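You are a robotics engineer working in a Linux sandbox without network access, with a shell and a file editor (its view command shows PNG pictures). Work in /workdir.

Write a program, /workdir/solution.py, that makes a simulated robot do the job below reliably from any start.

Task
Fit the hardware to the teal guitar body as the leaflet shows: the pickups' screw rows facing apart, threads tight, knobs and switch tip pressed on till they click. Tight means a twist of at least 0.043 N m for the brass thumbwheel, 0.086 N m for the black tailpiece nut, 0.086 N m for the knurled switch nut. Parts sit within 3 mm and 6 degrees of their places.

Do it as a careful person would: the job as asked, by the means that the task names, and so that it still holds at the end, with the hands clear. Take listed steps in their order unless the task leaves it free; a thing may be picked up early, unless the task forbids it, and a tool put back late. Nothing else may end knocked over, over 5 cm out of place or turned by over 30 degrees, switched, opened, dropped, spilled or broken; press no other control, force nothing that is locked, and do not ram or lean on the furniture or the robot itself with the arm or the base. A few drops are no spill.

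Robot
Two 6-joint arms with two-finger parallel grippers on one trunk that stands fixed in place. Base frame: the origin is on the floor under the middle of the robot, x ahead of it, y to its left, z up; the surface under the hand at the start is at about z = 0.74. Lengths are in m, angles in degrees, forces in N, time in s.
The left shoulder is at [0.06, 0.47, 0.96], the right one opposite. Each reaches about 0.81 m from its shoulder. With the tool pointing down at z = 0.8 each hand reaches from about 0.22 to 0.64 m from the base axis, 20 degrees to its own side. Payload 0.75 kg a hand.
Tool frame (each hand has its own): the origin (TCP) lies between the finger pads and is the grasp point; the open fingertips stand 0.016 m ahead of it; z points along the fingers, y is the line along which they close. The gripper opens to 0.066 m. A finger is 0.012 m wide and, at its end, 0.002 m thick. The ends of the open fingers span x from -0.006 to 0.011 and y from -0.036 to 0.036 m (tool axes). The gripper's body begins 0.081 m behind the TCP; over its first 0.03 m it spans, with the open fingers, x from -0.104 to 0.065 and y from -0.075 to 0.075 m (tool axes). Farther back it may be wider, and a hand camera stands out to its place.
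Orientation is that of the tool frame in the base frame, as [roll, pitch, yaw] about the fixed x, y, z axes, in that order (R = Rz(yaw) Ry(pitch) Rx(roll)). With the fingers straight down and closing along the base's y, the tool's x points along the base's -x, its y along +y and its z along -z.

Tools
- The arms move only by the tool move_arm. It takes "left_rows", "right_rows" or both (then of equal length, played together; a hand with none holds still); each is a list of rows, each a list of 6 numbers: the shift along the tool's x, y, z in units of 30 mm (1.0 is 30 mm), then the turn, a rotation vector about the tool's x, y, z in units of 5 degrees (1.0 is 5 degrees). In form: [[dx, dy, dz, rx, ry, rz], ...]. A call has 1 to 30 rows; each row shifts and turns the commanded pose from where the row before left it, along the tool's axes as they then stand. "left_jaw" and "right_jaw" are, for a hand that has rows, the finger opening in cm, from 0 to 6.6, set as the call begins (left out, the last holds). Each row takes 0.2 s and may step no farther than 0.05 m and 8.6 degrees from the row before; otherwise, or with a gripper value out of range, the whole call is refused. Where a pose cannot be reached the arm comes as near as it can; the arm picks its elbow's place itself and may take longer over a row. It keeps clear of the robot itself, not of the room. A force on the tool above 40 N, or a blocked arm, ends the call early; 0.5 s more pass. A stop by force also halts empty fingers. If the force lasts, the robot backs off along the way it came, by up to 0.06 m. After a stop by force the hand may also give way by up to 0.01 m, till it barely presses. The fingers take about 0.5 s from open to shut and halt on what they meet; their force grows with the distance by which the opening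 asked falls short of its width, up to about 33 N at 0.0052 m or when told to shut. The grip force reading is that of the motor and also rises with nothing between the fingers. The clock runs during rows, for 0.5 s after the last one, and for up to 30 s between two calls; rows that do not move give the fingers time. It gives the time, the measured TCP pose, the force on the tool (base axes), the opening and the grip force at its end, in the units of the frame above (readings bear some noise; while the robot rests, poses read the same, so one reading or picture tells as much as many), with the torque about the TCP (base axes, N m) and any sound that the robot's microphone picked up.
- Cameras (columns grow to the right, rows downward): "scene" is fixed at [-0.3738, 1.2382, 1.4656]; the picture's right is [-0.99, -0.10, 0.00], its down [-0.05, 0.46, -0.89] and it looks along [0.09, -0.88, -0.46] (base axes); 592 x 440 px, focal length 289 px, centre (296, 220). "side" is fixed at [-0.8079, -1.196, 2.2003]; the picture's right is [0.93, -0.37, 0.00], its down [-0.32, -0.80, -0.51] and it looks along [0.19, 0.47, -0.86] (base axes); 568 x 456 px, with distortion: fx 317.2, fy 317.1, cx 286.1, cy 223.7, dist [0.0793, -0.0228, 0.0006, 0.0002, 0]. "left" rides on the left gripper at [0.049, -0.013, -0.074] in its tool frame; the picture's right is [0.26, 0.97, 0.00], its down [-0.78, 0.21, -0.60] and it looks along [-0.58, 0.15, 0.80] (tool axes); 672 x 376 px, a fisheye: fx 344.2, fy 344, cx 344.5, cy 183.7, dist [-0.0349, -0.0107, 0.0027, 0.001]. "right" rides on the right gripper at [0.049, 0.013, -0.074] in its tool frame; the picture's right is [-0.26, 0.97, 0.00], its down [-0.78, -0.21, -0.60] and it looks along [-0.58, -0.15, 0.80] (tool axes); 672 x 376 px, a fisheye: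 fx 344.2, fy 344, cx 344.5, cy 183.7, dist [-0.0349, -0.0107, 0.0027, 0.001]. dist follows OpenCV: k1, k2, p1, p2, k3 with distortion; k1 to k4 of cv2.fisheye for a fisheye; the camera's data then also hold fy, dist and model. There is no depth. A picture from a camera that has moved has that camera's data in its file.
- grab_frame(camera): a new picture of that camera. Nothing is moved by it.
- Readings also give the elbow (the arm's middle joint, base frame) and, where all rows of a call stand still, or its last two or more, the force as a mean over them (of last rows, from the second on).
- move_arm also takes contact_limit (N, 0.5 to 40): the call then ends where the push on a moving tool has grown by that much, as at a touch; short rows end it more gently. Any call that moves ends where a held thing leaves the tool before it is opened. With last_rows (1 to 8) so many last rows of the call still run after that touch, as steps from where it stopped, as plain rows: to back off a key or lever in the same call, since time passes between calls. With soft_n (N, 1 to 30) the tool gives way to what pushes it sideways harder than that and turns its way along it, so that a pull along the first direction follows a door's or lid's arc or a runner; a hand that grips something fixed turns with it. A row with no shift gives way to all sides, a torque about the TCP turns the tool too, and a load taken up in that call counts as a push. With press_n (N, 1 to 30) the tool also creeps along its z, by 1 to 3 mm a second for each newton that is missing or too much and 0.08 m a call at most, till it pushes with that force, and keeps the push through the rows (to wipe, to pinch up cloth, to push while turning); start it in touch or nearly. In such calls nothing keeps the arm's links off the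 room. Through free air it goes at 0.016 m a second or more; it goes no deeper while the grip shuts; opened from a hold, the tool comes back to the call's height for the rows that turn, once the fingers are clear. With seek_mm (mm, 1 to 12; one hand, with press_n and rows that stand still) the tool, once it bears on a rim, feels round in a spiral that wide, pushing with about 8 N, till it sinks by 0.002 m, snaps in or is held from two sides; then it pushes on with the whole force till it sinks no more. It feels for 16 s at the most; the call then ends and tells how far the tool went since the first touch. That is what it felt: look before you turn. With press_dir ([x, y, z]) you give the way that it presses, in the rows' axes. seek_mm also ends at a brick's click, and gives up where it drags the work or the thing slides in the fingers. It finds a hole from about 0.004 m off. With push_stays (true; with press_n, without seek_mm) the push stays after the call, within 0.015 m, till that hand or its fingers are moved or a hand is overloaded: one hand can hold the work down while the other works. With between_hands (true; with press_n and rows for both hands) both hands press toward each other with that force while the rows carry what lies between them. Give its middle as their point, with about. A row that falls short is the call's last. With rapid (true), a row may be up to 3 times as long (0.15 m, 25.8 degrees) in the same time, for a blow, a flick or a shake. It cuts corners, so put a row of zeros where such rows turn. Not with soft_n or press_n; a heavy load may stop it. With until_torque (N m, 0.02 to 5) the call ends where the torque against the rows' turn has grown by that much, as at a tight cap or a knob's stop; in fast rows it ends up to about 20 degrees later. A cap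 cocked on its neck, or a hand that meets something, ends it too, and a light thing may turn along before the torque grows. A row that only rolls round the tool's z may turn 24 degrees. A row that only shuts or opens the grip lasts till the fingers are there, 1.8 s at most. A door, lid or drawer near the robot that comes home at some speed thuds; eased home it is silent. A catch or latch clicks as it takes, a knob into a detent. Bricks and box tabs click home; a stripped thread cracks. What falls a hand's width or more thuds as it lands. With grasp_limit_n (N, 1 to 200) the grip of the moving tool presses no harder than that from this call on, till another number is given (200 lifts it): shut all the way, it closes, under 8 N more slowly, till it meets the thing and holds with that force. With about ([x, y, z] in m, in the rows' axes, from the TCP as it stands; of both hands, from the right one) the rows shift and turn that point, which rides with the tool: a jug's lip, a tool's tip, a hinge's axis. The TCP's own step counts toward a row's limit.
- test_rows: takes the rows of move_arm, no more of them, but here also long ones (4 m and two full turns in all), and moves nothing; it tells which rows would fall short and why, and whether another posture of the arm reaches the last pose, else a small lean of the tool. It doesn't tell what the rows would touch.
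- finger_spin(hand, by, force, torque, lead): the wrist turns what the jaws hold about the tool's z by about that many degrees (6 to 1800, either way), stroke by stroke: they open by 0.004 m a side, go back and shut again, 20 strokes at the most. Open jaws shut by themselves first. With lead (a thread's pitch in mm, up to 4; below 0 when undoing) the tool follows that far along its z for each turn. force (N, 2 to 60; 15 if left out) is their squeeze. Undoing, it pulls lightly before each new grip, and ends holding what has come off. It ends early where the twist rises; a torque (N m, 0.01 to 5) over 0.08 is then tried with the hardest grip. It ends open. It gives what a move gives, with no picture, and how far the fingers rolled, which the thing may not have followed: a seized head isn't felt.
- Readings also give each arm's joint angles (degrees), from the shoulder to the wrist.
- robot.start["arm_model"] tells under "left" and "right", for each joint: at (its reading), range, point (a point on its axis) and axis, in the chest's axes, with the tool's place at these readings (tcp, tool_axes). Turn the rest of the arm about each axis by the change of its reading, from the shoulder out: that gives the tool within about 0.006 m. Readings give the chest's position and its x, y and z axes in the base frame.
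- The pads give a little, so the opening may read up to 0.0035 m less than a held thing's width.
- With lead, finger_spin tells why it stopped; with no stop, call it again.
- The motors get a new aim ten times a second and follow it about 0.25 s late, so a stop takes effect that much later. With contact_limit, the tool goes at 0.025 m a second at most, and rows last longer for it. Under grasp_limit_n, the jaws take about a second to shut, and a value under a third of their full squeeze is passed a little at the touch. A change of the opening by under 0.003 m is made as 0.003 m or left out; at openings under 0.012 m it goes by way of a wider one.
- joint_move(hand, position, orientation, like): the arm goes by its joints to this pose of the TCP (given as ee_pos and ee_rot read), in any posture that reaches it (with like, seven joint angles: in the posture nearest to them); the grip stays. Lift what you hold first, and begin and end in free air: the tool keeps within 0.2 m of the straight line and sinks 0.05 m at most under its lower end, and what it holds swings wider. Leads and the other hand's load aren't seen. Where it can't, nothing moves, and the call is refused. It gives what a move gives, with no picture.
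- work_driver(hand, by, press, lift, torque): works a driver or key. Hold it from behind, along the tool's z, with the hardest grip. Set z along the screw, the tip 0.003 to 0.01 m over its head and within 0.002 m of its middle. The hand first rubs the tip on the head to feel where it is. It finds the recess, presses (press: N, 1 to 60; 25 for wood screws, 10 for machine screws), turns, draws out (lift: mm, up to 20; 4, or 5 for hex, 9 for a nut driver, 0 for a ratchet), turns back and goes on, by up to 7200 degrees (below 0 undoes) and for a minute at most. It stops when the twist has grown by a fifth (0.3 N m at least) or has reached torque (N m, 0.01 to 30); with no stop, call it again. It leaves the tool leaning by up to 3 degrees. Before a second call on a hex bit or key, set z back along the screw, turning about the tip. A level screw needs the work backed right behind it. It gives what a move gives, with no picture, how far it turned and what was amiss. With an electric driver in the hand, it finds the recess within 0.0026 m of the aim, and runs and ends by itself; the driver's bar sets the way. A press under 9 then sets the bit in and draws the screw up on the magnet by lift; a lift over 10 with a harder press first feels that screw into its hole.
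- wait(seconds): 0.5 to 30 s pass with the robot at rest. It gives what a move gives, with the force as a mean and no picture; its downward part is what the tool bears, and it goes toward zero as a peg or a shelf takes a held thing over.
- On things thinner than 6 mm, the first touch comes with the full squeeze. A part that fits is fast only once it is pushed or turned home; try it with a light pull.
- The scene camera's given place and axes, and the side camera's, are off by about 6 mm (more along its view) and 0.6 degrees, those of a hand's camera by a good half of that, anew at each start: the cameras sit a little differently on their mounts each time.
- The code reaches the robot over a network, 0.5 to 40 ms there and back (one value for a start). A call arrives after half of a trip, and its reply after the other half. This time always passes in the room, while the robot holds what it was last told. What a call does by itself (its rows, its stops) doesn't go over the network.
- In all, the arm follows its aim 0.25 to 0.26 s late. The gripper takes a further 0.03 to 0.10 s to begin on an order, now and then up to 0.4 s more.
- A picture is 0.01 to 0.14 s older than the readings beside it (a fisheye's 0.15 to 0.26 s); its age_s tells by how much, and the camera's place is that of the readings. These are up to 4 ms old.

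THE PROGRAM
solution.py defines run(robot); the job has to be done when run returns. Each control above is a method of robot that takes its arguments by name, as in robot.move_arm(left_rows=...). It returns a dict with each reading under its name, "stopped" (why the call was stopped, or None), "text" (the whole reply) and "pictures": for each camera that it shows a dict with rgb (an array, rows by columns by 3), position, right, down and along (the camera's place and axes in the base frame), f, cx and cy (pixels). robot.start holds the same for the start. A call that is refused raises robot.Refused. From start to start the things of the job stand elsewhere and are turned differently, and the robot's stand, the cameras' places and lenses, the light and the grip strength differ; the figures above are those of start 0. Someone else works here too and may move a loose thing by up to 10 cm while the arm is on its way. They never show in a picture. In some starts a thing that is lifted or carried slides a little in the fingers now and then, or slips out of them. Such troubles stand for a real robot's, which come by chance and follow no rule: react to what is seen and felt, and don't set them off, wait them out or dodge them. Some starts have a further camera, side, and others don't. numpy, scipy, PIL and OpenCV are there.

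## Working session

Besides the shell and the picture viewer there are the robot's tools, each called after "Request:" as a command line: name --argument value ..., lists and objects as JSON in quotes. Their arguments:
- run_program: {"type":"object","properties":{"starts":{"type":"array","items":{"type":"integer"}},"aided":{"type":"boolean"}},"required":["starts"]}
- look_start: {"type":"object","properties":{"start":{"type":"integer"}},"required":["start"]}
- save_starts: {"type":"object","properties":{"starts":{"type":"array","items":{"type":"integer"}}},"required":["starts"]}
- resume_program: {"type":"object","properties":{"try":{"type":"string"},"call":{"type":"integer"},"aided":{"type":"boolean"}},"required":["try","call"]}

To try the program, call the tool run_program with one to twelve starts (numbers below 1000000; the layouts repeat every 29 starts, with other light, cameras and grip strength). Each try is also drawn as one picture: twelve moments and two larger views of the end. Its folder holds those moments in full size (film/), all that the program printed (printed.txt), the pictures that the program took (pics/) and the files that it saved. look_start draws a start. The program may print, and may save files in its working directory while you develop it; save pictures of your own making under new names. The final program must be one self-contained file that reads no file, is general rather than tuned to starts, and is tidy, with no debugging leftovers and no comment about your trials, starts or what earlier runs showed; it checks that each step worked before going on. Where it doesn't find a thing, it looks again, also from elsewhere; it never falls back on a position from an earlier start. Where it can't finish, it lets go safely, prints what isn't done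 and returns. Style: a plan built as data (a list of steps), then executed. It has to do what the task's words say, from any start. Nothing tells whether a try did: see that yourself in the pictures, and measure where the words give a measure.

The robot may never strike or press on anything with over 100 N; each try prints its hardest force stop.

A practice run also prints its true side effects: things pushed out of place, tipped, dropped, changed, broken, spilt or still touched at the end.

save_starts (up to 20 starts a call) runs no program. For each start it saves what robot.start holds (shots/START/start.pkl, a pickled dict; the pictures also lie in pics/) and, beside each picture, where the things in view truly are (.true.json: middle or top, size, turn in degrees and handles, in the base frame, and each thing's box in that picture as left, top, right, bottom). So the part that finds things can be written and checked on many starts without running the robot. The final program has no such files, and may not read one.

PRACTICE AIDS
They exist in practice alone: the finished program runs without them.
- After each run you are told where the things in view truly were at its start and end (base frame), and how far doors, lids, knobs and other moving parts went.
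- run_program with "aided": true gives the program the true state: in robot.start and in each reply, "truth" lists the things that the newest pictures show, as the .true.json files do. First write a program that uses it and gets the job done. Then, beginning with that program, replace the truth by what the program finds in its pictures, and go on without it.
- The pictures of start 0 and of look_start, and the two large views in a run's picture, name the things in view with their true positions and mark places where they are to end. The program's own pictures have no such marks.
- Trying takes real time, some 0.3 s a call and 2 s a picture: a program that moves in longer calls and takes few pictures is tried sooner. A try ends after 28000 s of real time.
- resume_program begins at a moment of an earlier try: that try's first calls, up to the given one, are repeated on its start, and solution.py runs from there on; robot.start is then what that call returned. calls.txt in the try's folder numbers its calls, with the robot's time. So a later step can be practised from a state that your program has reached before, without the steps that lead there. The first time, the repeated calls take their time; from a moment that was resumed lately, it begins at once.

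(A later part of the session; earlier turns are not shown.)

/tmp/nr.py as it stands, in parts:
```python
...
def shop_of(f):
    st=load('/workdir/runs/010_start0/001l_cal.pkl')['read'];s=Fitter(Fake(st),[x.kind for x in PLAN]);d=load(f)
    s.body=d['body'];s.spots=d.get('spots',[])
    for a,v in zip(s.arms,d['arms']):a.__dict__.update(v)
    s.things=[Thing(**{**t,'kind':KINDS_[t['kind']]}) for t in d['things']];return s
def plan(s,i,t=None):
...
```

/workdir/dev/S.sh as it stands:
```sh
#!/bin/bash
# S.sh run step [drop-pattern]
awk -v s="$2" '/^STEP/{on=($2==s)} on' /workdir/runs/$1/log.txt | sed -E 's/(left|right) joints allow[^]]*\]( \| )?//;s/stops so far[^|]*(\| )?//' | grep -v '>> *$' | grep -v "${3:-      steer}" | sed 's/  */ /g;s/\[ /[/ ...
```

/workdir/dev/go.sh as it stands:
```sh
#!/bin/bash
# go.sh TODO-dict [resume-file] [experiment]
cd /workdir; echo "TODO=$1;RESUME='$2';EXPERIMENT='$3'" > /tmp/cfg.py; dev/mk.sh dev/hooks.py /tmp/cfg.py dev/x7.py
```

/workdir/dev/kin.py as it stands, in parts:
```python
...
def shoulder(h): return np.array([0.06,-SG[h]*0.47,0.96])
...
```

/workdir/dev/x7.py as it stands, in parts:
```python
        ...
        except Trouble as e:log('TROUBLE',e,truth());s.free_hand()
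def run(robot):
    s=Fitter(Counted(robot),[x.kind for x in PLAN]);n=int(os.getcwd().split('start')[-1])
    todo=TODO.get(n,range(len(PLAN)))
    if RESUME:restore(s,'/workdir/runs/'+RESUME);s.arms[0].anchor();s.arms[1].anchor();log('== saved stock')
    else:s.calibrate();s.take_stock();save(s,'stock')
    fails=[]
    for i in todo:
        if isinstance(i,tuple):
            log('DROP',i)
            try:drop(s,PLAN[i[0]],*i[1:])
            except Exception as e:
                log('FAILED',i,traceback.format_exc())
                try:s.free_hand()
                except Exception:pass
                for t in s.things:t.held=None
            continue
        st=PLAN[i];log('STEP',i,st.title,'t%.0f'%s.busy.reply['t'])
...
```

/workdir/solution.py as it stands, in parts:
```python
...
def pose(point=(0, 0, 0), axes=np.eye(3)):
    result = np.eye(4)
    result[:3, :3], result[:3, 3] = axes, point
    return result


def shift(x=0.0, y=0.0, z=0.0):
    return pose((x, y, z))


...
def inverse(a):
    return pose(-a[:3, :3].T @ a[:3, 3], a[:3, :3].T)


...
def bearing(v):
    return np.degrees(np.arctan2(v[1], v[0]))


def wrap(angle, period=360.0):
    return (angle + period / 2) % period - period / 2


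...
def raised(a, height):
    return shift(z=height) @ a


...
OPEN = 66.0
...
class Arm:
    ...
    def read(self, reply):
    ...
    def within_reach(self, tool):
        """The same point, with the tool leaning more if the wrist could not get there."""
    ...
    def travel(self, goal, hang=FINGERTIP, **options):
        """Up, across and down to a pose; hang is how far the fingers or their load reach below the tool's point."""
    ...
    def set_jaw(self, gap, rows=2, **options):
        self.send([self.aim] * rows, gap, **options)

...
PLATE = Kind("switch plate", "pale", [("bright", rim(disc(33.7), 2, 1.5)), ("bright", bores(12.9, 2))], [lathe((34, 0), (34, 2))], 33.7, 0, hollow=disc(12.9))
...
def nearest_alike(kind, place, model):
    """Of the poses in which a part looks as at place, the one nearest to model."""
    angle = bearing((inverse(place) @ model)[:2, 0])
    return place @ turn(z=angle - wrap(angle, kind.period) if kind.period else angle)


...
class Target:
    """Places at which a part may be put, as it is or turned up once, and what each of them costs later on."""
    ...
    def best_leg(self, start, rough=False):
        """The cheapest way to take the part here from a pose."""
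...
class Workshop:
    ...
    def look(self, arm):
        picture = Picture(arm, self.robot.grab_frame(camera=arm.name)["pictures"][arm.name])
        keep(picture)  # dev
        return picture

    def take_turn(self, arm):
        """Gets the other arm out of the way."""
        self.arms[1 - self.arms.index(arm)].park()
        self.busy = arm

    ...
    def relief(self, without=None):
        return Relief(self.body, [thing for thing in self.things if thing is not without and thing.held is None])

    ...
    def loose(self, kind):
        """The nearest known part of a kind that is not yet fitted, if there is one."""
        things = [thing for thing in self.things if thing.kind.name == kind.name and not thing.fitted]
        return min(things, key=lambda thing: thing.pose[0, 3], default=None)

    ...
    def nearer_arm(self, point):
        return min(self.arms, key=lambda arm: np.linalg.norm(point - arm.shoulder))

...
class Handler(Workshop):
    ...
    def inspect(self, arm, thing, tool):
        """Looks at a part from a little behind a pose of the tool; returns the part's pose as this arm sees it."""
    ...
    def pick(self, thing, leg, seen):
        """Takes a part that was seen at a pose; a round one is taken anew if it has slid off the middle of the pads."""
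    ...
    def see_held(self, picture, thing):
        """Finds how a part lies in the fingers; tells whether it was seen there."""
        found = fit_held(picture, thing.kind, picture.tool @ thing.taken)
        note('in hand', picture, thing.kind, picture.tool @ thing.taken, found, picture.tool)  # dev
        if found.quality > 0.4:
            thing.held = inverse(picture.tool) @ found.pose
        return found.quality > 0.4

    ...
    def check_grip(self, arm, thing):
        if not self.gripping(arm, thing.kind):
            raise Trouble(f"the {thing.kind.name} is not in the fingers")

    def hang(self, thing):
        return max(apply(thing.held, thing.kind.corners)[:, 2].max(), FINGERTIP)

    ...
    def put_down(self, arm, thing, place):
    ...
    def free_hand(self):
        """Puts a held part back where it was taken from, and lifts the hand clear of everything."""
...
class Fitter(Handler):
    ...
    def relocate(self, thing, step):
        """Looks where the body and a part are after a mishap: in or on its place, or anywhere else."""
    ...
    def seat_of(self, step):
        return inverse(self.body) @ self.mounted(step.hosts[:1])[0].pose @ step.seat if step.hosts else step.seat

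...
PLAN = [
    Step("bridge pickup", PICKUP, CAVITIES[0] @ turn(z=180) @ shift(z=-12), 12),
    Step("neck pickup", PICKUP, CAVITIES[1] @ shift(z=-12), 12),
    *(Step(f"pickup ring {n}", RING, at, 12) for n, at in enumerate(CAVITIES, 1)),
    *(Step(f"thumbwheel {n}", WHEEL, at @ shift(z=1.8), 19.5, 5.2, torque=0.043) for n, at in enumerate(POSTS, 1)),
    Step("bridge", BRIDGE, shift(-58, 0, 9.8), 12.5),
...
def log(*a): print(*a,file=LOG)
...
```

View /workdir/pics/a0.png

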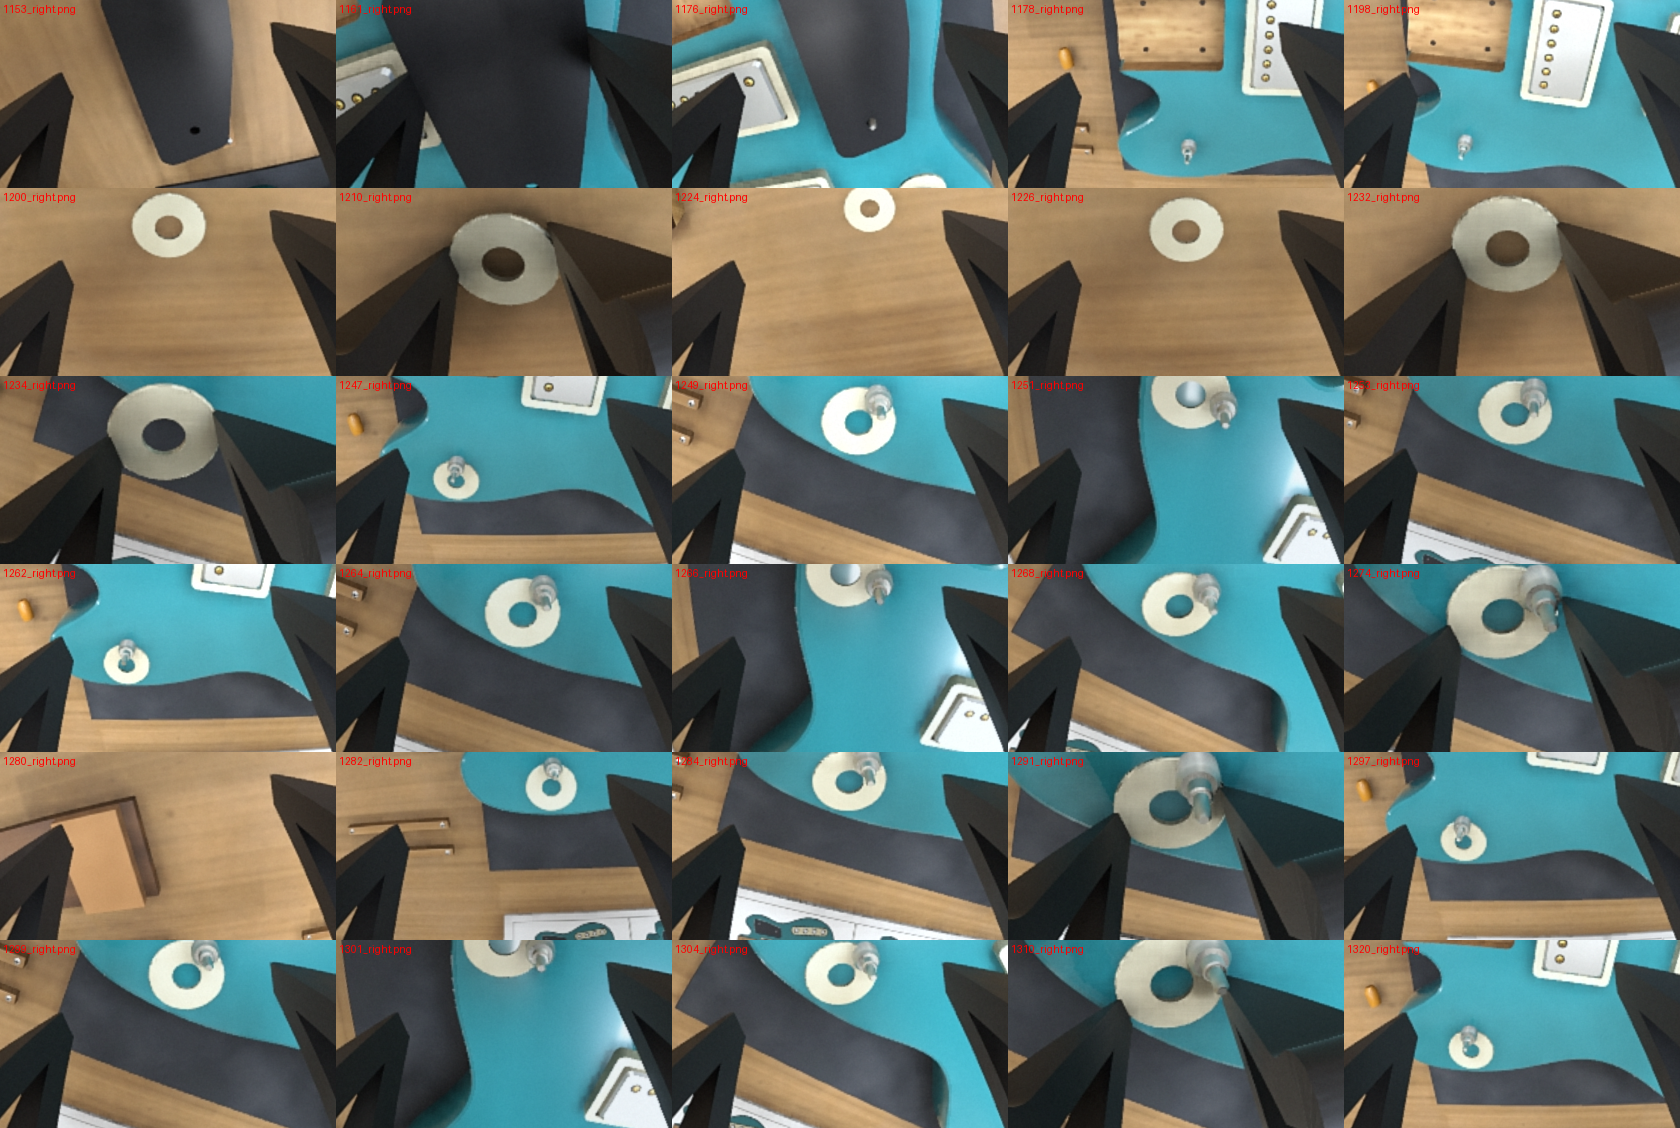

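```bash
cd /workdir && cat > dev/rough.py <<'P'
import sys,glob,re
exec(open('/workdir/dev/nr.py').read())
best={}
for f in sorted(glob.glob('/workdir/runs/0[2-3]*_start*/state_stock.pk')):
    n=int(re.findall(r'start(\d+)',f)[0]);best[n%29]=f
part=int(sys.argv[1])
for lay,f in sorted(best.items()):
    if lay%3!=part:continue
    try:s=shop_of(f)
    except Exception as e:print(lay,f,e);continue
    for i,step in enumerate(PLAN):
        t=s.loose(step.kind)
        if t is None:continue
        d=min(np.hypot(*(t.pose[:2,3]-a.shoulder[:2])) for a in s.arms)
        if d>600:
            a=s.nearer_arm(t.pose[:3,3]);rel=wrap(bearing(t.pose[:2,0])-bearing(t.pose[:3,3]-a.shoulder),180)
            print(lay,f.split('/')[-2],i,'d%.0f rel%.0f'%(d,rel),plan(s,i,t),flush=True)
        t.pose=s.body@s.seat_of(step);t.fitted=t.aboard=True;t.kind=step.kind
P
nproc; for p in 0 1 2; do (OMP_NUM_THREADS=1 PYTHONPATH=dev:$PYTHONPATH nohup python3 dev/rough.py $p > /tmp/rough$p.txt 2>&1 &); done
cp dev/x7.py dev/x7_old.py
python3 - <<'P'
s=open('/workdir/dev/x7.py').read()
s=s.replace("def run(robot):","""def plates(s,limits):
    step=PLAN[17];thing=s.loose(PLATE);home=inverse(s.body)@thing.pose
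    for lim in limits:
        try:
            leg=Target(s.arms,s.relief(thing),PLATE,[raised(thing.pose,60)]).best_leg(thing.pose)
            arm=leg.arm;s.take_turn(arm);arm.set_jaw(OPEN,1,grasp_limit_n=lim)
            log('TRY',lim)
            seen=nearest_alike(PLATE,s.inspect(arm,thing,leg.start@leg.approach),leg.start);s.pick(thing,leg,seen)
            arm.travel(arm.within_reach(raised(shift(-60,60)@arm.tool,100)),s.hang(thing),rest=1)
            s.check_grip(arm,thing);s.see_held(s.look(arm),thing)
            s.put_down(arm,thing,nearest_alike(PLATE,home,thing.source));log('RESULT',lim,'ok')
        except Trouble as e:
            log('RESULT',lim,e);s.free_hand();thing=s.relocate(thing,step)
def run(robot):""")
s=s.replace("        if isinstance(i,tuple):\n","        if isinstance(i,list):plates(s,i);continue\n        if isinstance(i,tuple):\n")
open('/workdir/dev/x7.py','w').write(s)
P
dev/go.sh "{n:[[200,8,14]*5] for n in (1031,1010,1011)}"; grep -n "^TODO" solution.py
```

```text
2
2065:TODO={n:[[200,8,14]*5] for n in (1031,1010,1011)};RESUME='';EXPERIMENT=''
```

Request:
run_program --starts '[1031,1010,1011]'

```text
start 1031: the program ran to its end; ended at 562 s after 414 calls; force stops 0; side effects: none; picture: runs/040_start1031/film.png
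truly, at the start (base frame, m): teal guitar body middle [0.447, 0.077, 0.776], turned -90.0 degrees; covered pickup middle [0.388, 0.415, 0.752], turned -82.0 degrees; cream pickup ring middle [0.678, 0.454, 0.744], turned -115.0 degrees; covered pickup middle [0.31, 0.432, 0.752], turned -177.0 degrees; cream pickup ring middle [0.538, 0.375, 0.744], turned 142.0 degrees; six-saddle bridge middle [0.508, 0.472, 0.747], turned -83.0 degrees; chrome tailpiece middle [0.712, 0.355, 0.747], turned 72.0 degrees; cream control panel middle [0.346, -0.241, 0.756], turned -84.0 degrees; output jack middle [0.661, -0.273, 0.753], turned 162.0 degrees; round switch plate middle [0.63, -0.351, 0.741], turned -83.0 degrees; black pickguard middle [0.573, -0.227, 0.749], turned -90.0 degrees; brass thumbwheel middle [0.493, -0.373, 0.744], turned -61.0 degrees; black tailpiece nut middle [0.496, -0.3, 0.747], turned 102.0 degrees; brass thumbwheel middle [0.441, -0.194, 0.744], turned 117.0 degrees; black tailpiece nut middle [0.636, -0.146, 0.747], turned -48.0 degrees; chrome dome knob middle [0.439, -0.32, 0.75], turned 72.0 degrees
truly, at the end (base frame, m): teal guitar body middle [0.447, 0.077, 0.776], turned -90.0 degrees; covered pickup middle [0.388, 0.415, 0.752], turned -82.0 degrees; cream pickup ring middle [0.678, 0.454, 0.744], turned -115.0 degrees; covered pickup middle [0.31, 0.432, 0.752], turned -177.0 degrees; cream pickup ring middle [0.538, 0.375, 0.744], turned 142.0 degrees; six-saddle bridge middle [0.508, 0.472, 0.747], turned -83.0 degrees; chrome tailpiece middle [0.712, 0.355, 0.747], turned 72.0 degrees; cream control panel middle [0.346, -0.241, 0.756], turned -84.0 degrees; round switch plate middle [0.631, -0.351, 0.741], turned -56.0 degrees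; black pickguard middle [0.573, -0.227, 0.749], turned -90.0 degrees; brass thumbwheel middle [0.493, -0.373, 0.744], turned -61.0 degrees; brass thumbwheel middle [0.441, -0.194, 0.744], turned 117.0 degrees; chrome dome knob middle [0.34, -0.418, 0.75], turned -45.0 degrees; chrome dome knob middle [0.411, -0.419, 0.75], turned 178.0 degrees; knurled switch nut middle [0.413, -0.247, 0.743], turned 32.0 degrees; black machine head middle [0.331, -0.514, 0.763], turned -86.0 degrees

start 1010: the program ran to its end; ended at 498 s after 361 calls; force stops 0; side effects: none; picture: runs/040_start1010/film.png
truly, at the start (base frame, m): teal guitar body middle [0.447, 0.027, 0.776], turned -90.0 degrees; covered pickup middle [0.32, 0.316, 0.752], turned -95.0 degrees; cream pickup ring middle [0.423, 0.296, 0.744], turned -175.0 degrees; covered pickup middle [0.286, 0.422, 0.752], turned 174.0 degrees; cream pickup ring middle [0.468, 0.396, 0.744], turned -74.0 degrees; six-saddle bridge middle [0.565, 0.284, 0.747], turned 75.0 degrees; chrome tailpiece middle [0.727, 0.38, 0.747], turned 57.0 degrees; cream control panel middle [0.312, -0.291, 0.756], turned -88.0 degrees; output jack middle [0.433, -0.323, 0.753], turned -33.0 degrees; round switch plate middle [0.468, -0.401, 0.741], turned -97.0 degrees; black pickguard middle [0.573, -0.277, 0.749], turned -90.0 degrees; brass thumbwheel middle [0.49, -0.302, 0.744], turned -14.0 degrees; black tailpiece nut middle [0.716, -0.207, 0.747], turned 162.0 degrees; brass thumbwheel middle [0.518, -0.257, 0.744], turned 1.0 degrees; black tailpiece nut middle [0.298, -0.404, 0.747], turned 23.0 degrees; chrome dome knob middle [0.374, -0.332, 0.75], turned -153.0 degrees
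truly, at the end (base frame, m): teal guitar body middle [0.447, 0.027, 0.776], turned -90.0 degrees; covered pickup middle [0.32, 0.316, 0.752], turned -95.0 degrees; cream pickup ring middle [0.423, 0.296, 0.744], turned -175.0 degrees; covered pickup middle [0.286, 0.422, 0.752], turned 174.0 degrees; cream pickup ring middle [0.468, 0.396, 0.744], turned -74.0 degrees; six-saddle bridge middle [0.565, 0.284, 0.747], turned 75.0 degrees; chrome tailpiece middle [0.727, 0.38, 0.747], turned 57.0 degrees; cream control panel middle [0.312, -0.291, 0.756], turned -88.0 degrees; output jack middle [0.433, -0.323, 0.753], turned -33.0 degrees; round switch plate middle [0.469, -0.402, 0.741], turned -103.0 degrees; black pickguard middle [0.573, -0.277, 0.749], turned -90.0 degrees; black tailpiece nut middle [0.298, -0.404, 0.747], turned 23.0 degrees; chrome dome knob middle [0.374, -0.332, 0.75], turned -153.0 degrees; chrome dome knob middle [0.377, -0.29, 0.75], turned 26.0 degrees; chrome dome knob middle [0.698, -0.448, 0.75], turned 110.0 degrees; chrome dome knob middle [0.529, -0.434, 0.75], turned 155.0 degrees

start 1011: the program ran to its end; ended at 533 s after 384 calls; force stops 1, the hardest at 40 N; side effects: none; picture: runs/040_start1011/film.png
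truly, at the start (base frame, m): teal guitar body middle [0.445, -0.01, 0.776], turned -90.0 degrees; covered pickup middle [0.325, 0.315, 0.752], turned -71.0 degrees; cream pickup ring middle [0.439, 0.252, 0.744], turned -93.0 degrees; covered pickup middle [0.72, 0.285, 0.752], turned 88.0 degrees; cream pickup ring middle [0.467, 0.353, 0.744], turned 129.0 degrees; six-saddle bridge middle [0.541, 0.265, 0.747], turned 5.0 degrees; chrome tailpiece middle [0.596, 0.336, 0.747], turned 2.0 degrees; cream control panel middle [0.331, -0.533, 0.756], turned 10.0 degrees; output jack middle [0.421, -0.323, 0.753], turned 108.0 degrees; round switch plate middle [0.711, -0.332, 0.741], turned -51.0 degrees; black pickguard middle [0.573, -0.326, 0.749], turned -90.0 degrees; brass thumbwheel middle [0.501, -0.289, 0.744], turned 165.0 degrees; black tailpiece nut middle [0.677, -0.387, 0.747], turned -56.0 degrees; brass thumbwheel middle [0.295, -0.318, 0.744], turned 148.0 degrees; chrome dome knob middle [0.386, -0.378, 0.75], turned 56.0 degrees; chrome dome knob middle [0.342, -0.331, 0.75], turned -64.0 degrees
truly, at the end (base frame, m): teal guitar body middle [0.445, -0.01, 0.776], turned -90.0 degrees; covered pickup middle [0.325, 0.315, 0.752], turned -71.0 degrees; cream pickup ring middle [0.439, 0.252, 0.744], turned -93.0 degrees; covered pickup middle [0.72, 0.285, 0.752], turned 88.0 degrees; cream pickup ring middle [0.467, 0.353, 0.744], turned 129.0 degrees; six-saddle bridge middle [0.541, 0.265, 0.747], turned 5.0 degrees; chrome tailpiece middle [0.596, 0.336, 0.747], turned 2.0 degrees; cream control panel middle [0.331, -0.533, 0.756], turned 10.0 degrees; round switch plate middle [0.713, -0.331, 0.741], turned -55.0 degrees; black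 pickguard middle [0.573, -0.326, 0.749], turned -90.0 degrees; black tailpiece nut middle [0.677, -0.387, 0.747], turned -56.0 degrees; brass thumbwheel middle [0.295, -0.318, 0.744], turned 148.0 degrees; black tailpiece nut middle [0.548, -0.489, 0.747], turned 90.0 degrees; chrome dome knob middle [0.342, -0.331, 0.75], turned -64.0 degrees; chrome dome knob middle [0.323, -0.383, 0.75], turned -172.0 degrees; chrome dome knob middle [0.403, -0.47, 0.75], turned -148.0 degrees
```

```bash
cd /workdir && for n in 1031 1010 1011; do echo == $n; grep -E "TRY|RESULT| shut|in hand" runs/040_start$n/log.txt | sed -E 's/  */ /g;s/\[ /[/g;s/ t[0-9]+ #[0-9]+//;s/switch plate//;s/ F \[.*//' | awk '/TRY/{printf "\n";next} /shut/{printf "z%s g%s f%s | ",$4,$(NF-2),$NF;next} /in hand/{printf "(%s %s) ",$4,$6;next} {printf "%s",$0}'; echo; done; cat /tmp/rough?.txt | sort -n
```

```text
== 1031

z-0.55 g32.5 f27 | ([0. -0.8) ([0. -0.7) ([0.1 -0.8) RESULT 200 ok
z-0.86 g0.0 f4 | RESULT 8 the  is not in the fingers
z-0.73 g30.2 f14 | ([-7.3 -0.2) z-0.98 g30.7 f14 | ([-3. -0.7) z-0.75 g30.7 f13 | ([-0. -0.8) ([-0.1 -0.9) RESULT 14 ok
z-0.44 g30.4 f27 | ([-1.2 -1.3) ([-1.4 -0.7) ([-1.3 -1.) RESULT 200 ok
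z-0.44 g31.0 f7 | ([0.1 -0.5) ([0.1 -0.4) RESULT 8 the right arm was stopped on its way: stopped in row 10 (right hand): the held thing left the tool; the commanded pose is now the measured one
z-0.28 g30.7 f12 | ([1.7 -0.6) ([1.7 -0.2) ([1.7 -0.3) RESULT 14 ok
z-0.23 g30.4 f27 | ([0.4 -0.6) ([0.4 -0.6) ([0.4 -0.3) RESULT 200 ok
z-0.81 g31.0 f8 | ([0.2 -0.5) ([0.2 -0.3) ([0.3 -0.4) RESULT 8 ok
z-0.41 g30.7 f13 | ([0.3 -0.6) ([0.4 -0.6) ([0.3 -0.3) RESULT 14 ok
z-0.2 g30.4 f27 | ([0.1 -0.6) ([0.1 -0.3) ([0.3 -0.5) RESULT 200 ok
z-1.51 g31.0 f7 | ([0.1 -1.) ([0.3 -1.) ([0.4 -1.1) RESULT 8 ok
z-1.12 g30.7 f13 | ([-0.8 -1.1) ([-1. -0.9) ([-0.9 -0.7) RESULT 14 ok
z-0.71 g30.4 f27 | ([0.2 -0.8) ([0.2 -0.8) ([0.2 -0.6) RESULT 200 ok
z-0.24 g31.0 f7 | ([0.5 -0.6) ([0.5 -0.5) ([0.5 -0.3) RESULT 8 ok
z-0.59 g30.7 f13 | ([0.8 -0.6) ([0.8 -0.2) ([1. -0.4) RESULT 14 ok
== 1010

z-0.36 g30.8 f33 | ([-2.5 -0.9) z-0.34 g30.6 f33 | ([0.2 -0.4) ([0.2 -0.3) ([0.3 -0.4) RESULT 200 ok
z0.26 g31.0 f9 | ([-1.9 -0.2) ([-1.7 -0.6) ([-1.8 -0.3) RESULT 8 ok
z-0.82 g30.8 f12 | ([0.6 -0.6) ([0.7 -0.4) ([0.7 -0.5) RESULT 14 ok
z-0.39 g30.4 f33 | ([0. -0.6) ([-0.1 -0.5) ([0.1 -0.5) RESULT 200 ok
z-0.02 g31.0 f9 | ([0. -0.3) ([0.1 -0.1) ([0.1 -0.2) RESULT 8 ok
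z-0.32 g30.8 f12 | ([0.1 -0.5) ([0.1 -0.4) ([0.1 -0.3) RESULT 14 ok
z-0.54 g30.4 f33 | ([0.3 -0.7) ([0.3 -0.6) ([0.4 -0.6) RESULT 200 ok
z-0.44 g31.2 f5 | ([-0.6 -0.3) ([-0.7 -0.4) ([-0.5 -0.4) RESULT 8 ok
z-0.51 g30.8 f11 | ([0.3 -0.7) ([0.2 -0.6) ([0.3 -0.6) RESULT 14 ok
z-0.22 g30.4 f33 | ([0.1 -0.7) ([-0. -0.2) ([0.2 -0.7) RESULT 200 ok
z-0.06 g31.2 f6 | ([0.4 -0.5) ([0.4 -0.6) ([0.5 -0.3) RESULT 8 ok
z-0.21 g30.8 f14 | ([0.2 -0.7) ([0.1 -0.6) ([0.2 -0.6) RESULT 14 ok
z-0.3 g30.2 f33 | ([-0.8 -0.4) ([-0.8 -0.7) ([-0.7 -0.4) RESULT 200 ok
z0. g31.2 f6 | ([-0.1 -0.5) ([-0.2 -0.3) ([-0.1 -0.3) RESULT 8 ok
z-0.4 g30.8 f13 | ([0.6 -0.6) ([0.6 -0.4) ([0.7 -0.6) RESULT 14 ok
== 1011

z0.97 g30.3 f22 | ([0.5 0.) ([0.7 -0.3) ([0.6 0.2) RESULT 200 ok
z0.67 g31.1 f6 | ([0.2 -0.5) ([0.3 -0.6) ([0.2 -0.3) RESULT 8 ok
z-2.64 g0.0 f0 | RESULT 14 the  is not in the fingers
z-0.98 g0.0 f17 | RESULT 200 the  is not in the fingers
z0.12 g31.1 f6 | ([-0.6 -1.4) ([-0.7 -1.2) ([-0.6 -1.2) RESULT 8 ok
z-0.11 g30.7 f12 | ([1. -0.9) ([1.2 -0.8) ([1. -0.3) RESULT 14 ok
z0.03 g30.3 f22 | ([0.5 -0.7) ([0.6 -0.9) ([0.5 -0.3) RESULT 200 ok
z-0.96 g31.1 f6 | ([0.6 -0.2) ([0.8 -0.4) ([0.7 -0.3) RESULT 8 ok
z-0.41 g30.7 f13 | ([-0.1 -0.4) ([0.1 -0.6) ([-0. -0.2) RESULT 14 ok
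z0.23 g30.3 f22 | ([0.1 -0.5) ([0.2 -0.4) ([0.1 -0.1) RESULT 200 ok
z-0.9 g31.1 f7 | ([0.2 -0.3) ([0.4 -0.6) ([0.3 -0.3) RESULT 8 ok
z0.14 g30.3 f13 | ([0.8 -0.4) ([1. -0.5) ([0.4 -0.4) RESULT 14 ok
z0.21 g30.3 f22 | ([0.3 -0.) ([0.7 -0.4) ([0.5 0.) RESULT 200 ok
z0.37 g30.7 f6 | ([0.3 -0.5) ([0.5 -0.5) ([0.3 0.) RESULT 8 ok
z-0.41 g30.7 f13 | ([0.3 -0.7) ([0.4 -0.7) ([0.3 -0.3) RESULT 14 ok
0 027_start87 10 d609 rel-16 output jack (646,-306) -0: R12>12(4) L0>0(0)  1s
0 027_start87 19 d665 rel-34 switch tipL (694,-269) -17: R*28>28(23) R42>-48(12) R12>12(1)  7s
0 027_start87 9 d640 rel-10 tailpiece nut (691,-360) 0: R18>18(5) L0>0(0)  2s
1 037_start204 15 d655 rel-17 knob (687,-281) 0: R23>23(6) L0>0(0)  2s
1 037_start204 18 d651 rel-13 switch nut (695,-326) 0: R18>18(8)  1s
1 037_start204 3 d650 rel86 pickup ring (709,438) 83: L18>18(4)  0s
1 037_start204 6 d638 rel-88 bridge (691,376) 84: L12>12(3)  0s
2 025_start60 1 d628 rel-45 pickup (658,280) 117: L18>18(6) R0>0(0)  2s
2 025_start60 14 d651 rel-2 knob (710,-446) 0: R18>18(5)  0s
2 025_start60 15 d708 rel-16 knob (739,-270) -0: R41>41(12) L0>0(0)  1s
2 025_start60 5 d650 rel-13 thumbwheel (693,-319) -0: R23>23(6) L0>0(0)  1s
2 025_start60 8 d608 rel-18 tailpiece nut (638,-282) 0: R12>12(4) L6>6(1)  1s
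3 037_start206 15 d685 rel-13 knob (729,-321) -0: R28>28(9) L0>0(0)  1s
3 037_start206 18 d633 rel-16 switch nut (667,-293) 0: R12>12(5)  0s
3 037_start206 3 d654 rel35 pickup ring (700,334) 24: L41>-41(13)  1s
3 037_start206 5 d661 rel-20 thumbwheel (681,-246) 0: R23>23(7) L0>0(0)  1s
4 025_start62 10 d644 rel-18 output jack (674,-276) 0: R18>18(6) L0>0(0)  1s
4 025_start62 15 d666 rel-22 knob (679,-225) -0: R23>-23(7) L0>0(0)  1s
4 025_start62 3 d636 rel-53 pickup ring (669,289) 111: L*28>28(12) R6>6(1)  3s
5 033_start150 17 d670 rel-17 switch plate (701,-277) -0: R23>-23(8)  1s
5 033_start150 5 d613 rel-8 thumbwheel (666,-383) 0: R12>12(4) L0>0(0)  1s
5 033_start150 7 d624 rel53 tailpiece (677,381) 45: L12>-12(2)  0s
5 033_start150 8 d654 rel-23 tailpiece nut (662,-214) 0: R23>23(6) L0>0(0)  1s
5 033_start150 9 d619 rel-12 tailpiece nut (665,-339) -0: R12>12(4) L0>0(0)  1s
6 025_start64 14 d633 rel-23 knob (643,-224) 0: R18>18(5) L0>0(0)  1s
6 025_start64 15 d699 rel-18 knob (724,-254) 0: R34>-34(10) L0>0(0)  1s
6 025_start64 17 d646 rel-14 switch plate (686,-313) -0: R18>-18(5)  1s
6 025_start64 18 d669 rel-21 switch nut (683,-227) -0: R28>28(10) R12>12(3)  1s
6 025_start64 3 d694 rel-82 pickup ring (746,360) 88: L34>-34(10)  1s
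7 037_start210 16 d617 rel-22 pickguard (627,-225) -179: R18>-18(5)  0s
7 037_start210 5 d680 rel-13 thumbwheel (722,-314) 0: R28>28(8) L0>0(0)  1s
7 037_start210 7 d669 rel17 tailpiece (728,436) 14: L*28>28(14) L0>0(0)  3s
7 037_start210 9 d710 rel-9 tailpiece nut (762,-364) 0: R41>41(12) L0>0(0)  1s
8 032_start153 15 d665 rel-23 knob (673,-211) -0: R23>23(7) L0>0(0)  1s
8 032_start153 17 d646 rel-11 switch plate (693,-342) -0: R18>-18(5)  1s
8 032_start153 5 d655 rel-6 thumbwheel (712,-406) -0: R23>23(6) L0>0(0)  1s
8 032_start153 7 d689 rel-14 tailpiece (738,350) 156: L*29>-28(19) L0>0(0)  2s
9 032_start154 19 d649 rel88 switch tipL (645,-189) -66: R21>21(17) R42>-48(12) R12>12(2)  5s
9 032_start154 5 d665 rel-19 thumbwheel (687,-250) -0: R23>23(7) L0>0(0)  1s
9 032_start154 9 d687 rel-30 tailpiece nut (657,-130) -0: R34>34(9) L0>0(0)  1s
10 036_start184 1 d620 rel-78 pickup (654,290) 85: L12>12(5) R6>6(0)  2s
10 036_start184 15 d653 rel-22 knob (666,-226) 0: R23>23(6) L0>0(0)  1s
10 036_start184 5 d630 rel-6 thumbwheel (687,-403) 0: R18>18(5) L0>0(0)  1s
10 036_start184 7 d600 rel-46 tailpiece (656,399) 128: L6>6(1)  0s
10 036_start184 9 d679 rel-18 tailpiece nut (706,-262) 0: R28>28(8) L0>0(0)  1s
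11 025_start69 15 d698 rel-18 knob (722,-250) 0: R34>34(10) L0>0(0)  1s
11 025_start69 16 d607 rel-23 pickguard (623,-242) 179: R12>12(3)  0s
11 025_start69 18 d711 rel-10 switch nut (761,-349) 0: R41>41(27) R23>23(16)  2s
11 025_start69 5 d649 rel-17 thumbwheel (679,-275) 0: R23>23(6) L0>0(0)  1s
11 025_start69 7 d695 rel9 tailpiece (748,368) 0: L*36>-35(20) L0>0(0)  2s
12 037_start215 15 d647 rel-17 knob (680,-283) 0: R23>23(6) L0>0(0)  2s
12 037_start215 17 d625 rel-3 switch plate (684,-432) -0: R12>12(4)  0s
12 037_start215 5 d700 rel-7 thumbwheel (754,-379) 0: R34>34(13) L6>6(3)  1s
12 037_start215 6 d643 rel-16 bridge (689,337) 152: L*21>-21(14) L18>-18(3)  3s
12 037_start215 7 d636 rel-60 tailpiece (652,237) 99: L18>-18(3)  0s
12 037_start215 9 d689 rel-0 tailpiece nut (749,-466) 0: R34>34(9) L0>0(0)  1s
13 029_start129 15 d603 rel7 knob (659,-540) -0: R12>12(2)  0s
13 029_start129 6 d663 rel79 bridge (672,214) 56: L23>-23(5)  0s
13 029_start129 7 d615 rel-83 tailpiece (648,288) 80: L12>12(2)  0s
14 039_start1000 1 d706 rel-14 pickup (752,330) -25: L*33>-28(26) R12>12(2)  4s
14 039_start1000 15 d643 rel-24 knob (646,-204) 0: R18>18(5) L0>0(0)  1s
14 039_start1000 17 d639 rel-12 switch plate (686,-341) 0: R18>-18(5)  0s
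15 033_start160 7 d651 rel2 tailpiece (691,309) 168: L*28>28(14) L0>0(0)  3s
15 033_start160 9 d656 rel-10 tailpiece nut (706,-356) 0: R23>23(6) L0>0(0)  2s
16 039_start1002 10 d636 rel-19 output jack (663,-267) 0: R18>18(5) L0>0(0)  1s
16 039_start1002 15 d703 rel-25 knob (697,-172) -0: R41>41(12) L0>0(0)  1s
16 039_start1002 3 d611 rel67 pickup ring (671,459) 66: L12>12(3)  0s
16 039_start1002 7 d655 rel83 tailpiece (706,361) 73: L34>-34(8)  1s
16 039_start1002 9 d666 rel-30 tailpiece nut (637,-138) -0: R23>23(7) L0>0(0)  1s
17 032_start162 1 d624 rel4 pickup (678,384) 177: L*8>0(12) L18>-18(3)  3s
17 032_start162 4 d652 rel-26 thumbwheel (646,-185) 0: R23>23(6) L0>0(0)  1s
17 032_start162 5 d711 rel-32 thumbwheel (661,-90) -0: R*40>39(16) L0>0(0)  3s
17 032_start162 7 d632 rel22 tailpiece (647,236) 0: L*21>-21(9) L0>0(0)  2s
17 032_start162 9 d645 rel-21 tailpiece nut (663,-243) 0: R18>18(5) L0>0(0)  2s
18 037_start221 15 d610 rel-3 knob (670,-438) -0: R12>12(4) L0>0(0)  1s
18 037_start221 19 d643 rel35 switch tipL (685,-318) -132: R48>-42(12) R12>12(2)  1s
18 037_start221 6 d680 rel-73 bridge (709,266) 90: L23>-23(6)  1s
18 037_start221 9 d607 rel2 tailpiece nut (666,-490) 0: R12>12(4) L0>0(0)  2s
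19 037_start222 18 d706 rel-8 switch nut (760,-378) -0: R41>41(15) R12>12(3)  1s
19 037_start222 6 d645 rel-3 bridge (696,365) 168: L*21>-21(15) L12>-12(2)  3s
19 037_start222 9 d664 rel-14 tailpiece nut (704,-308) -0: R23>23(7) L0>0(0)  1s
20 039_start1006 10 d669 rel-16 output jack (702,-285) -0: R28>28(7) L0>0(0)  1s
20 039_start1006 3 d674 rel9 pickup ring (721,336) -3: L*30>28(18) R6>6(1)  3s
21 036_start195 18 d646 rel-13 switch nut (689,-323) 0: R18>18(7)  1s
21 036_start195 7 d600 rel17 tailpiece (649,357) 6: L6>-6(3)  0s
21 036_start195 9 d682 rel-18 tailpiece nut (708,-257) 0: R28>28(8) L0>0(0)  1s
22 029_start138 10 d637 rel-11 output jack (685,-345) -0: R18>18(5) L0>0(0)  1s
22 029_start138 17 d626 rel-18 switch plate (655,-275) 0: R12>-12(4)  0s
22 029_start138 18 d606 rel-2 switch nut (666,-451) 0: R12>12(3)  0s
22 029_start138 7 d617 rel-51 tailpiece (663,339) 117: L12>-12(2)  0s
23 037_start226 15 d671 rel1 knob (730,-484) -0: R28>28(7) L0>0(0)  1s
23 037_start226 17 d613 rel-2 switch plate (672,-454) 0: R12>12(2)  0s
23 037_start226 18 d695 rel-19 switch nut (717,-244) 0: R34>34(12) R12>12(3)  1s
23 037_start226 7 d706 rel-84 tailpiece (745,299) 82: L34>34(11) L6>6(1)  1s
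23 037_start226 9 d690 rel-15 tailpiece nut (727,-294) 0: R34>34(9) L0>0(0)  1s
24 032_start169 15 d635 rel-2 knob (695,-450) 0: R18>18(5) L0>0(0)  1s
24 032_start169 19 d701 rel51 switch tipL (729,-262) -112: R*42>42(26) R42>-48(12) R12>12(1)  6s
24 032_start169 7 d670 rel65 tailpiece (724,380) 57: L23>-23(6)  1s
24 032_start169 9 d703 rel-22 tailpiece nut (713,-208) -0: R41>41(12) L0>0(0)  1s
25 037_start228 1 d685 rel-77 pickup (717,279) 86: L28>-28(9) R0>0(0)  3s
25 037_start228 17 d658 rel-12 switch plate (704,-337) 0: R23>-23(7)  1s
25 037_start228 9 d616 rel-7 tailpiece nut (671,-391) -0: R12>12(4) L0>0(0)  2s
26 037_start229 19 d665 rel52 switch tipL (703,-300) -113: R48>-42(19) R28>-28(8)  5s
26 037_start229 7 d735 rel77 tailpiece (792,399) 71: L35>-35(14) L0>0(0)  1s
26 037_start229 8 d721 rel-34 tailpiece nut (655,-63) -0: R45>45(17) L0>0(0)  2s
26 037_start229 9 d624 rel-12 tailpiece nut (670,-342) -0: R12>12(5) L0>0(0)  1s
27 033_start172 10 d663 rel-11 output jack (710,-341) -0: R23>23(7) L0>0(0)  1s
27 033_start172 14 d667 rel-18 knob (694,-260) -0: R28>28(7) L0>0(0)  1s
27 033_start172 15 d693 rel-2 knob (753,-450) -0: R34>34(9) L0>0(0)  1s
27 033_start172 7 d692 rel17 tailpiece (696,198) 174: L*35>-35(17) L6>6(1)  1s
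28 037_start231 15 d614 rel-22 knob (628,-237) 0: R12>12(4) L0>0(0)  2s
28 037_start231 7 d630 rel16 tailpiece (685,386) 8: L*21>-21(10) L0>0(0)  2s
```

```bash
cd /workdir && dev/S.sh 037_start231 17 'shove' | sed -n '/leg right/,$p' | head -60; grep -h -B3 "TROUBLE the switch plate is not in" runs/0[23]*/log.txt | grep -E "^ *(in|seek|down|over) \[" | cut -c1-140
```

```text
 leg right last cost 0.9 lean 6 t1978 #1182 gap 66.0 ff 0 F [10. 15. -3.] 
 inspect p133 switch plate [-0.6 0.1 -0.5 0. 0. 0.] 101/103
 steer [0.02 0.59 -0.62]
 steer [0.09 0.39 0.63]
 at [-0.18 0.39 -0.62 0.28 -0.01 -0.22] t1987 #1187 gap 49.9 ff 0 F [-11. -1. 6.] 
 shut [-1.53 -0.26 0.02 0.17 -0.32 -0.21] t1990 #1189 gap 32.6 ff 25 F [-9. -1. 5.] 
 in hand p134 switch plate [0.3 0.2 -0.3 0.1 -0.5 -0.] 78/87
 body [0.74 1.03 -0.18 -0.01 0.01 0.11] 20 20
 host [-0.44 0.59 -1.03 -0.03 0.07 0.1] 24 44
 in hand p135 switch plate [0.4 0.1 0. 0. -0.5 -0.] 69/87
 #1193 >> stopped in row 3 (right hand): the held thing left the tool
 steer [-0.2 0.49 -1.78]
 steer [-0.01 -0.26 8.66]
 steer [3.98 2.54 9.1]
 over [0.31 5.33 21.48 2.06 -0.09 -0.1] t2002 #1198 gap 0.0 ff 18 F [-16. -13. 7.] 
 steer [5.47 3.48 8.29]
 steer [5.39 3.46 8.38]
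 steer [3.89 1.93 8.66]
 in [0.73 5.39 14.96 3.74 -0.12 -0.56] t2006 #1201 gap 0.0 ff 17 F [26. 19. 5.] 

TROUBLE the switch plate is not in the fingers t2006 #1201 gap 0.0 ff 17 F [26. 19. 5.] 
 body [0.73 -2.49 0.73 0.01 -0.05 -1.11] 118 140
 body [0.54 0.83 -0.47 -0.01 -0. 0.27] 33 33
 body [-1.3 -0.71 0.04 0.02 0.05 0.02] 129 147
 relocated p138 switch plate [3.9 9.9 -5. -9.3 -4.6 0.] 34/206
 body [1. 1.53 0.41 0.01 0.01 -0.61] 94 96
 spot switch plate 0.84B 0.15 0.02B
 leg right last cost 1.4 lean 6 t2024 #1212 gap 66.0 ff 0 F [21. 17. 2.] 
 body [-0. -0. 0. 0. 0. 0.] 0 0
 inspect p140 switch plate [-0.5 0.5 -0.3 -0. -0. -0.] 103/103
 steer [1.22 -0.4 1.04]
 steer [0.29 -0.98 -0.95]
 steer [1.42 1.41 1.23]
 steer [0.23 -0.28 0.98]
 steer [-0.25 -0.6 -0.71]
 steer [2.1 0.76 3.93]
 at [-2.63 0.06 -3.68 0.02 -0.39 -0.24] t2036 #1221 gap 49.9 ff 0 F [-18. -12. 0.] 

TROUBLE the fingers did not get around the switch plate t2036 #1221 gap 49.9 ff 0 F [-18. -12. 0.] 
 body [0.42 -1.35 0.01 0.05 -0.16 0.4] 125 148
 body [0.5 0.82 -0.1 -0. -0. -0.4] 55 55
 spot switch plate 0.82B
 leg right last cost 1.5 lean 6 t2044 #1227 gap 66.0 ff 0 F [-12. -8. -0.] 
 body [-0. -0. 0. 0. 0. 0.] 0 0
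 inspect p143 switch plate [0.5 1. -0.6 -0. -0. 0.] 103/103
 steer [0.35 0.09 -0.43]
 at [-0.31 0.07 0.47 -0.21 -0.78 0.29] t2050 #1231 gap 49.9 ff 0 F [15. 13. 11.] 
 shut [0.2 0.01 0.31 -0.1 -0.78 0.3] t2053 #1233 gap 30.6 ff 24 F [-12. -9. 3.] 
 in hand p144 switch plate [-1.5 0.1 -0.3 0.1 1. -0.] 75/82
 body [0.42 0.36 -0.09 -0. 0.01 0.19] 17 17
 host [-1.97 0.26 -0.88 -0.04 0.07 0.25] 32 44
 in hand p145 switch plate [-1.5 0.1 -0.1 0.1 0.6 -0.] 61/82
 steer [-0.36 -0.38 0.92]
 steer [-1.42 -0.03 -1.77]
 steer [1.5 1.08 0.44]
 steer [-0.57 -0.56 -1.81]
 steer [1.98 1.32 3.94]
 steer [0.24 0.35 0.48]
 steer [-0.17 -0.05 -0.42]
 over [-0.11 -0.52 12.11 -1.25 0.22 0.36] t2067 #1245 gap 30.6 ff 24 F [-6. -4. -2.] 
    seek [ 0.76  1.54 11.67  1.93 -0.07 -0.32] t2291 #1301 gap 0.0 ff 18 F [8. 6. 0.] 
    in [ 0.73  5.39 14.96  3.74 -0.12 -0.56] t2006 #1201 gap 0.0 ff 17 F [26. 19.  5.] 
```

```bash
cd /workdir && for r in runs/038_start10*; do echo "== $r"; cat $r/printed.txt | cut -c1-110 | uniq -c; done
```

```text
== runs/038_start1000
     14 neck pickup: no arm can bring the pickup to its place
      1 Stopped: the pickup could not be fitted.
      1 Not done: neck pickup, pickup ring 1, pickup ring 2, thumbwheel 1, thumbwheel 2, bridge, tailpiece, tailpiece 
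== runs/038_start1001
      1 thumbwheel 2: the thumbwheel is not in the fingers
      1 All the hardware is fitted.
== runs/038_start1002
      4 switch plate: the switch plate is not in the fingers
      1 switch plate: the right arm was stopped on its way: stopped in row 4 (right hand): the held thing left the too
      1 switch plate: the switch plate is not in the fingers
      1 switch plate: the right arm was stopped on its way: stopped in row 3 (right hand): the held thing left the too
      1 switch plate: the switch plate is not in the fingers
      1 switch plate: the right arm was stopped on its way: stopped in row 3 (right hand): the held thing left the too
      1 switch plate: the switch plate is not in the fingers
      1 switch plate: the right arm was stopped on its way: stopped in row 3 (right hand): the held thing left the too
      2 switch plate: the switch plate is not in the fingers
      1 switch plate: the right arm was stopped on its way: stopped in row 3 (right hand): the held thing left the too
      1 Stopped: the switch plate could not be fitted.
      1 Not done: switch plate, switch nut, switch tip
== runs/038_start1003
      1 All the hardware is fitted.
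== runs/038_start1004
      1 thumbwheel 1: the thumbwheel is not in the fingers
      1 bridge: the fingers did not get around the bridge
      1 tailpiece nut 1: the tailpiece nut is not in the fingers
      2 tailpiece nut 1: the fingers lost the tailpiece nut
      1 switch plate: the switch plate is not where it was
      1 All the hardware is fitted.
== runs/038_start1005
      1 switch nut: the fingers lost the switch nut
      1 All the hardware is fitted.
== runs/038_start1006
      2 pickup ring 2: the fingers did not get around the pickup ring
      5 pickup ring 2: the pickup ring is not in the fingers
      1 pickup ring 2: the fingers did not get around the pickup ring
      5 pickup ring 2: the pickup ring is not in the fingers
      1 pickup ring 2: no arm can bring the pickup ring to its place
      1 Stopped: the pickup ring could not be fitted.
      1 Not done: pickup ring 2, thumbwheel 1, thumbwheel 2, bridge, tailpiece, tailpiece nut 1, tailpiece nut 2, outp
== runs/038_start1007
      1 pickup ring 1: the pickup ring is not where it was
      1 switch plate: the switch plate lies badly in the fingers
      1 switch nut: the fingers did not get around the switch nut
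      1 All the hardware is fitted.
== runs/038_start1008
      1 neck pickup: the pickup is not where it was
      1 control panel: the right arm was stopped on its way: stopped in row 7 (right hand): the held thing left the to
      1 switch plate: the right arm was stopped on its way: stopped in row 16 (right hand): the held thing left the to
      1 All the hardware is fitted.
== runs/038_start1009
      1 neck pickup: the fingers did not get around the pickup
      1 thumbwheel 1: the fingers lost the thumbwheel
      1 All the hardware is fitted.
```

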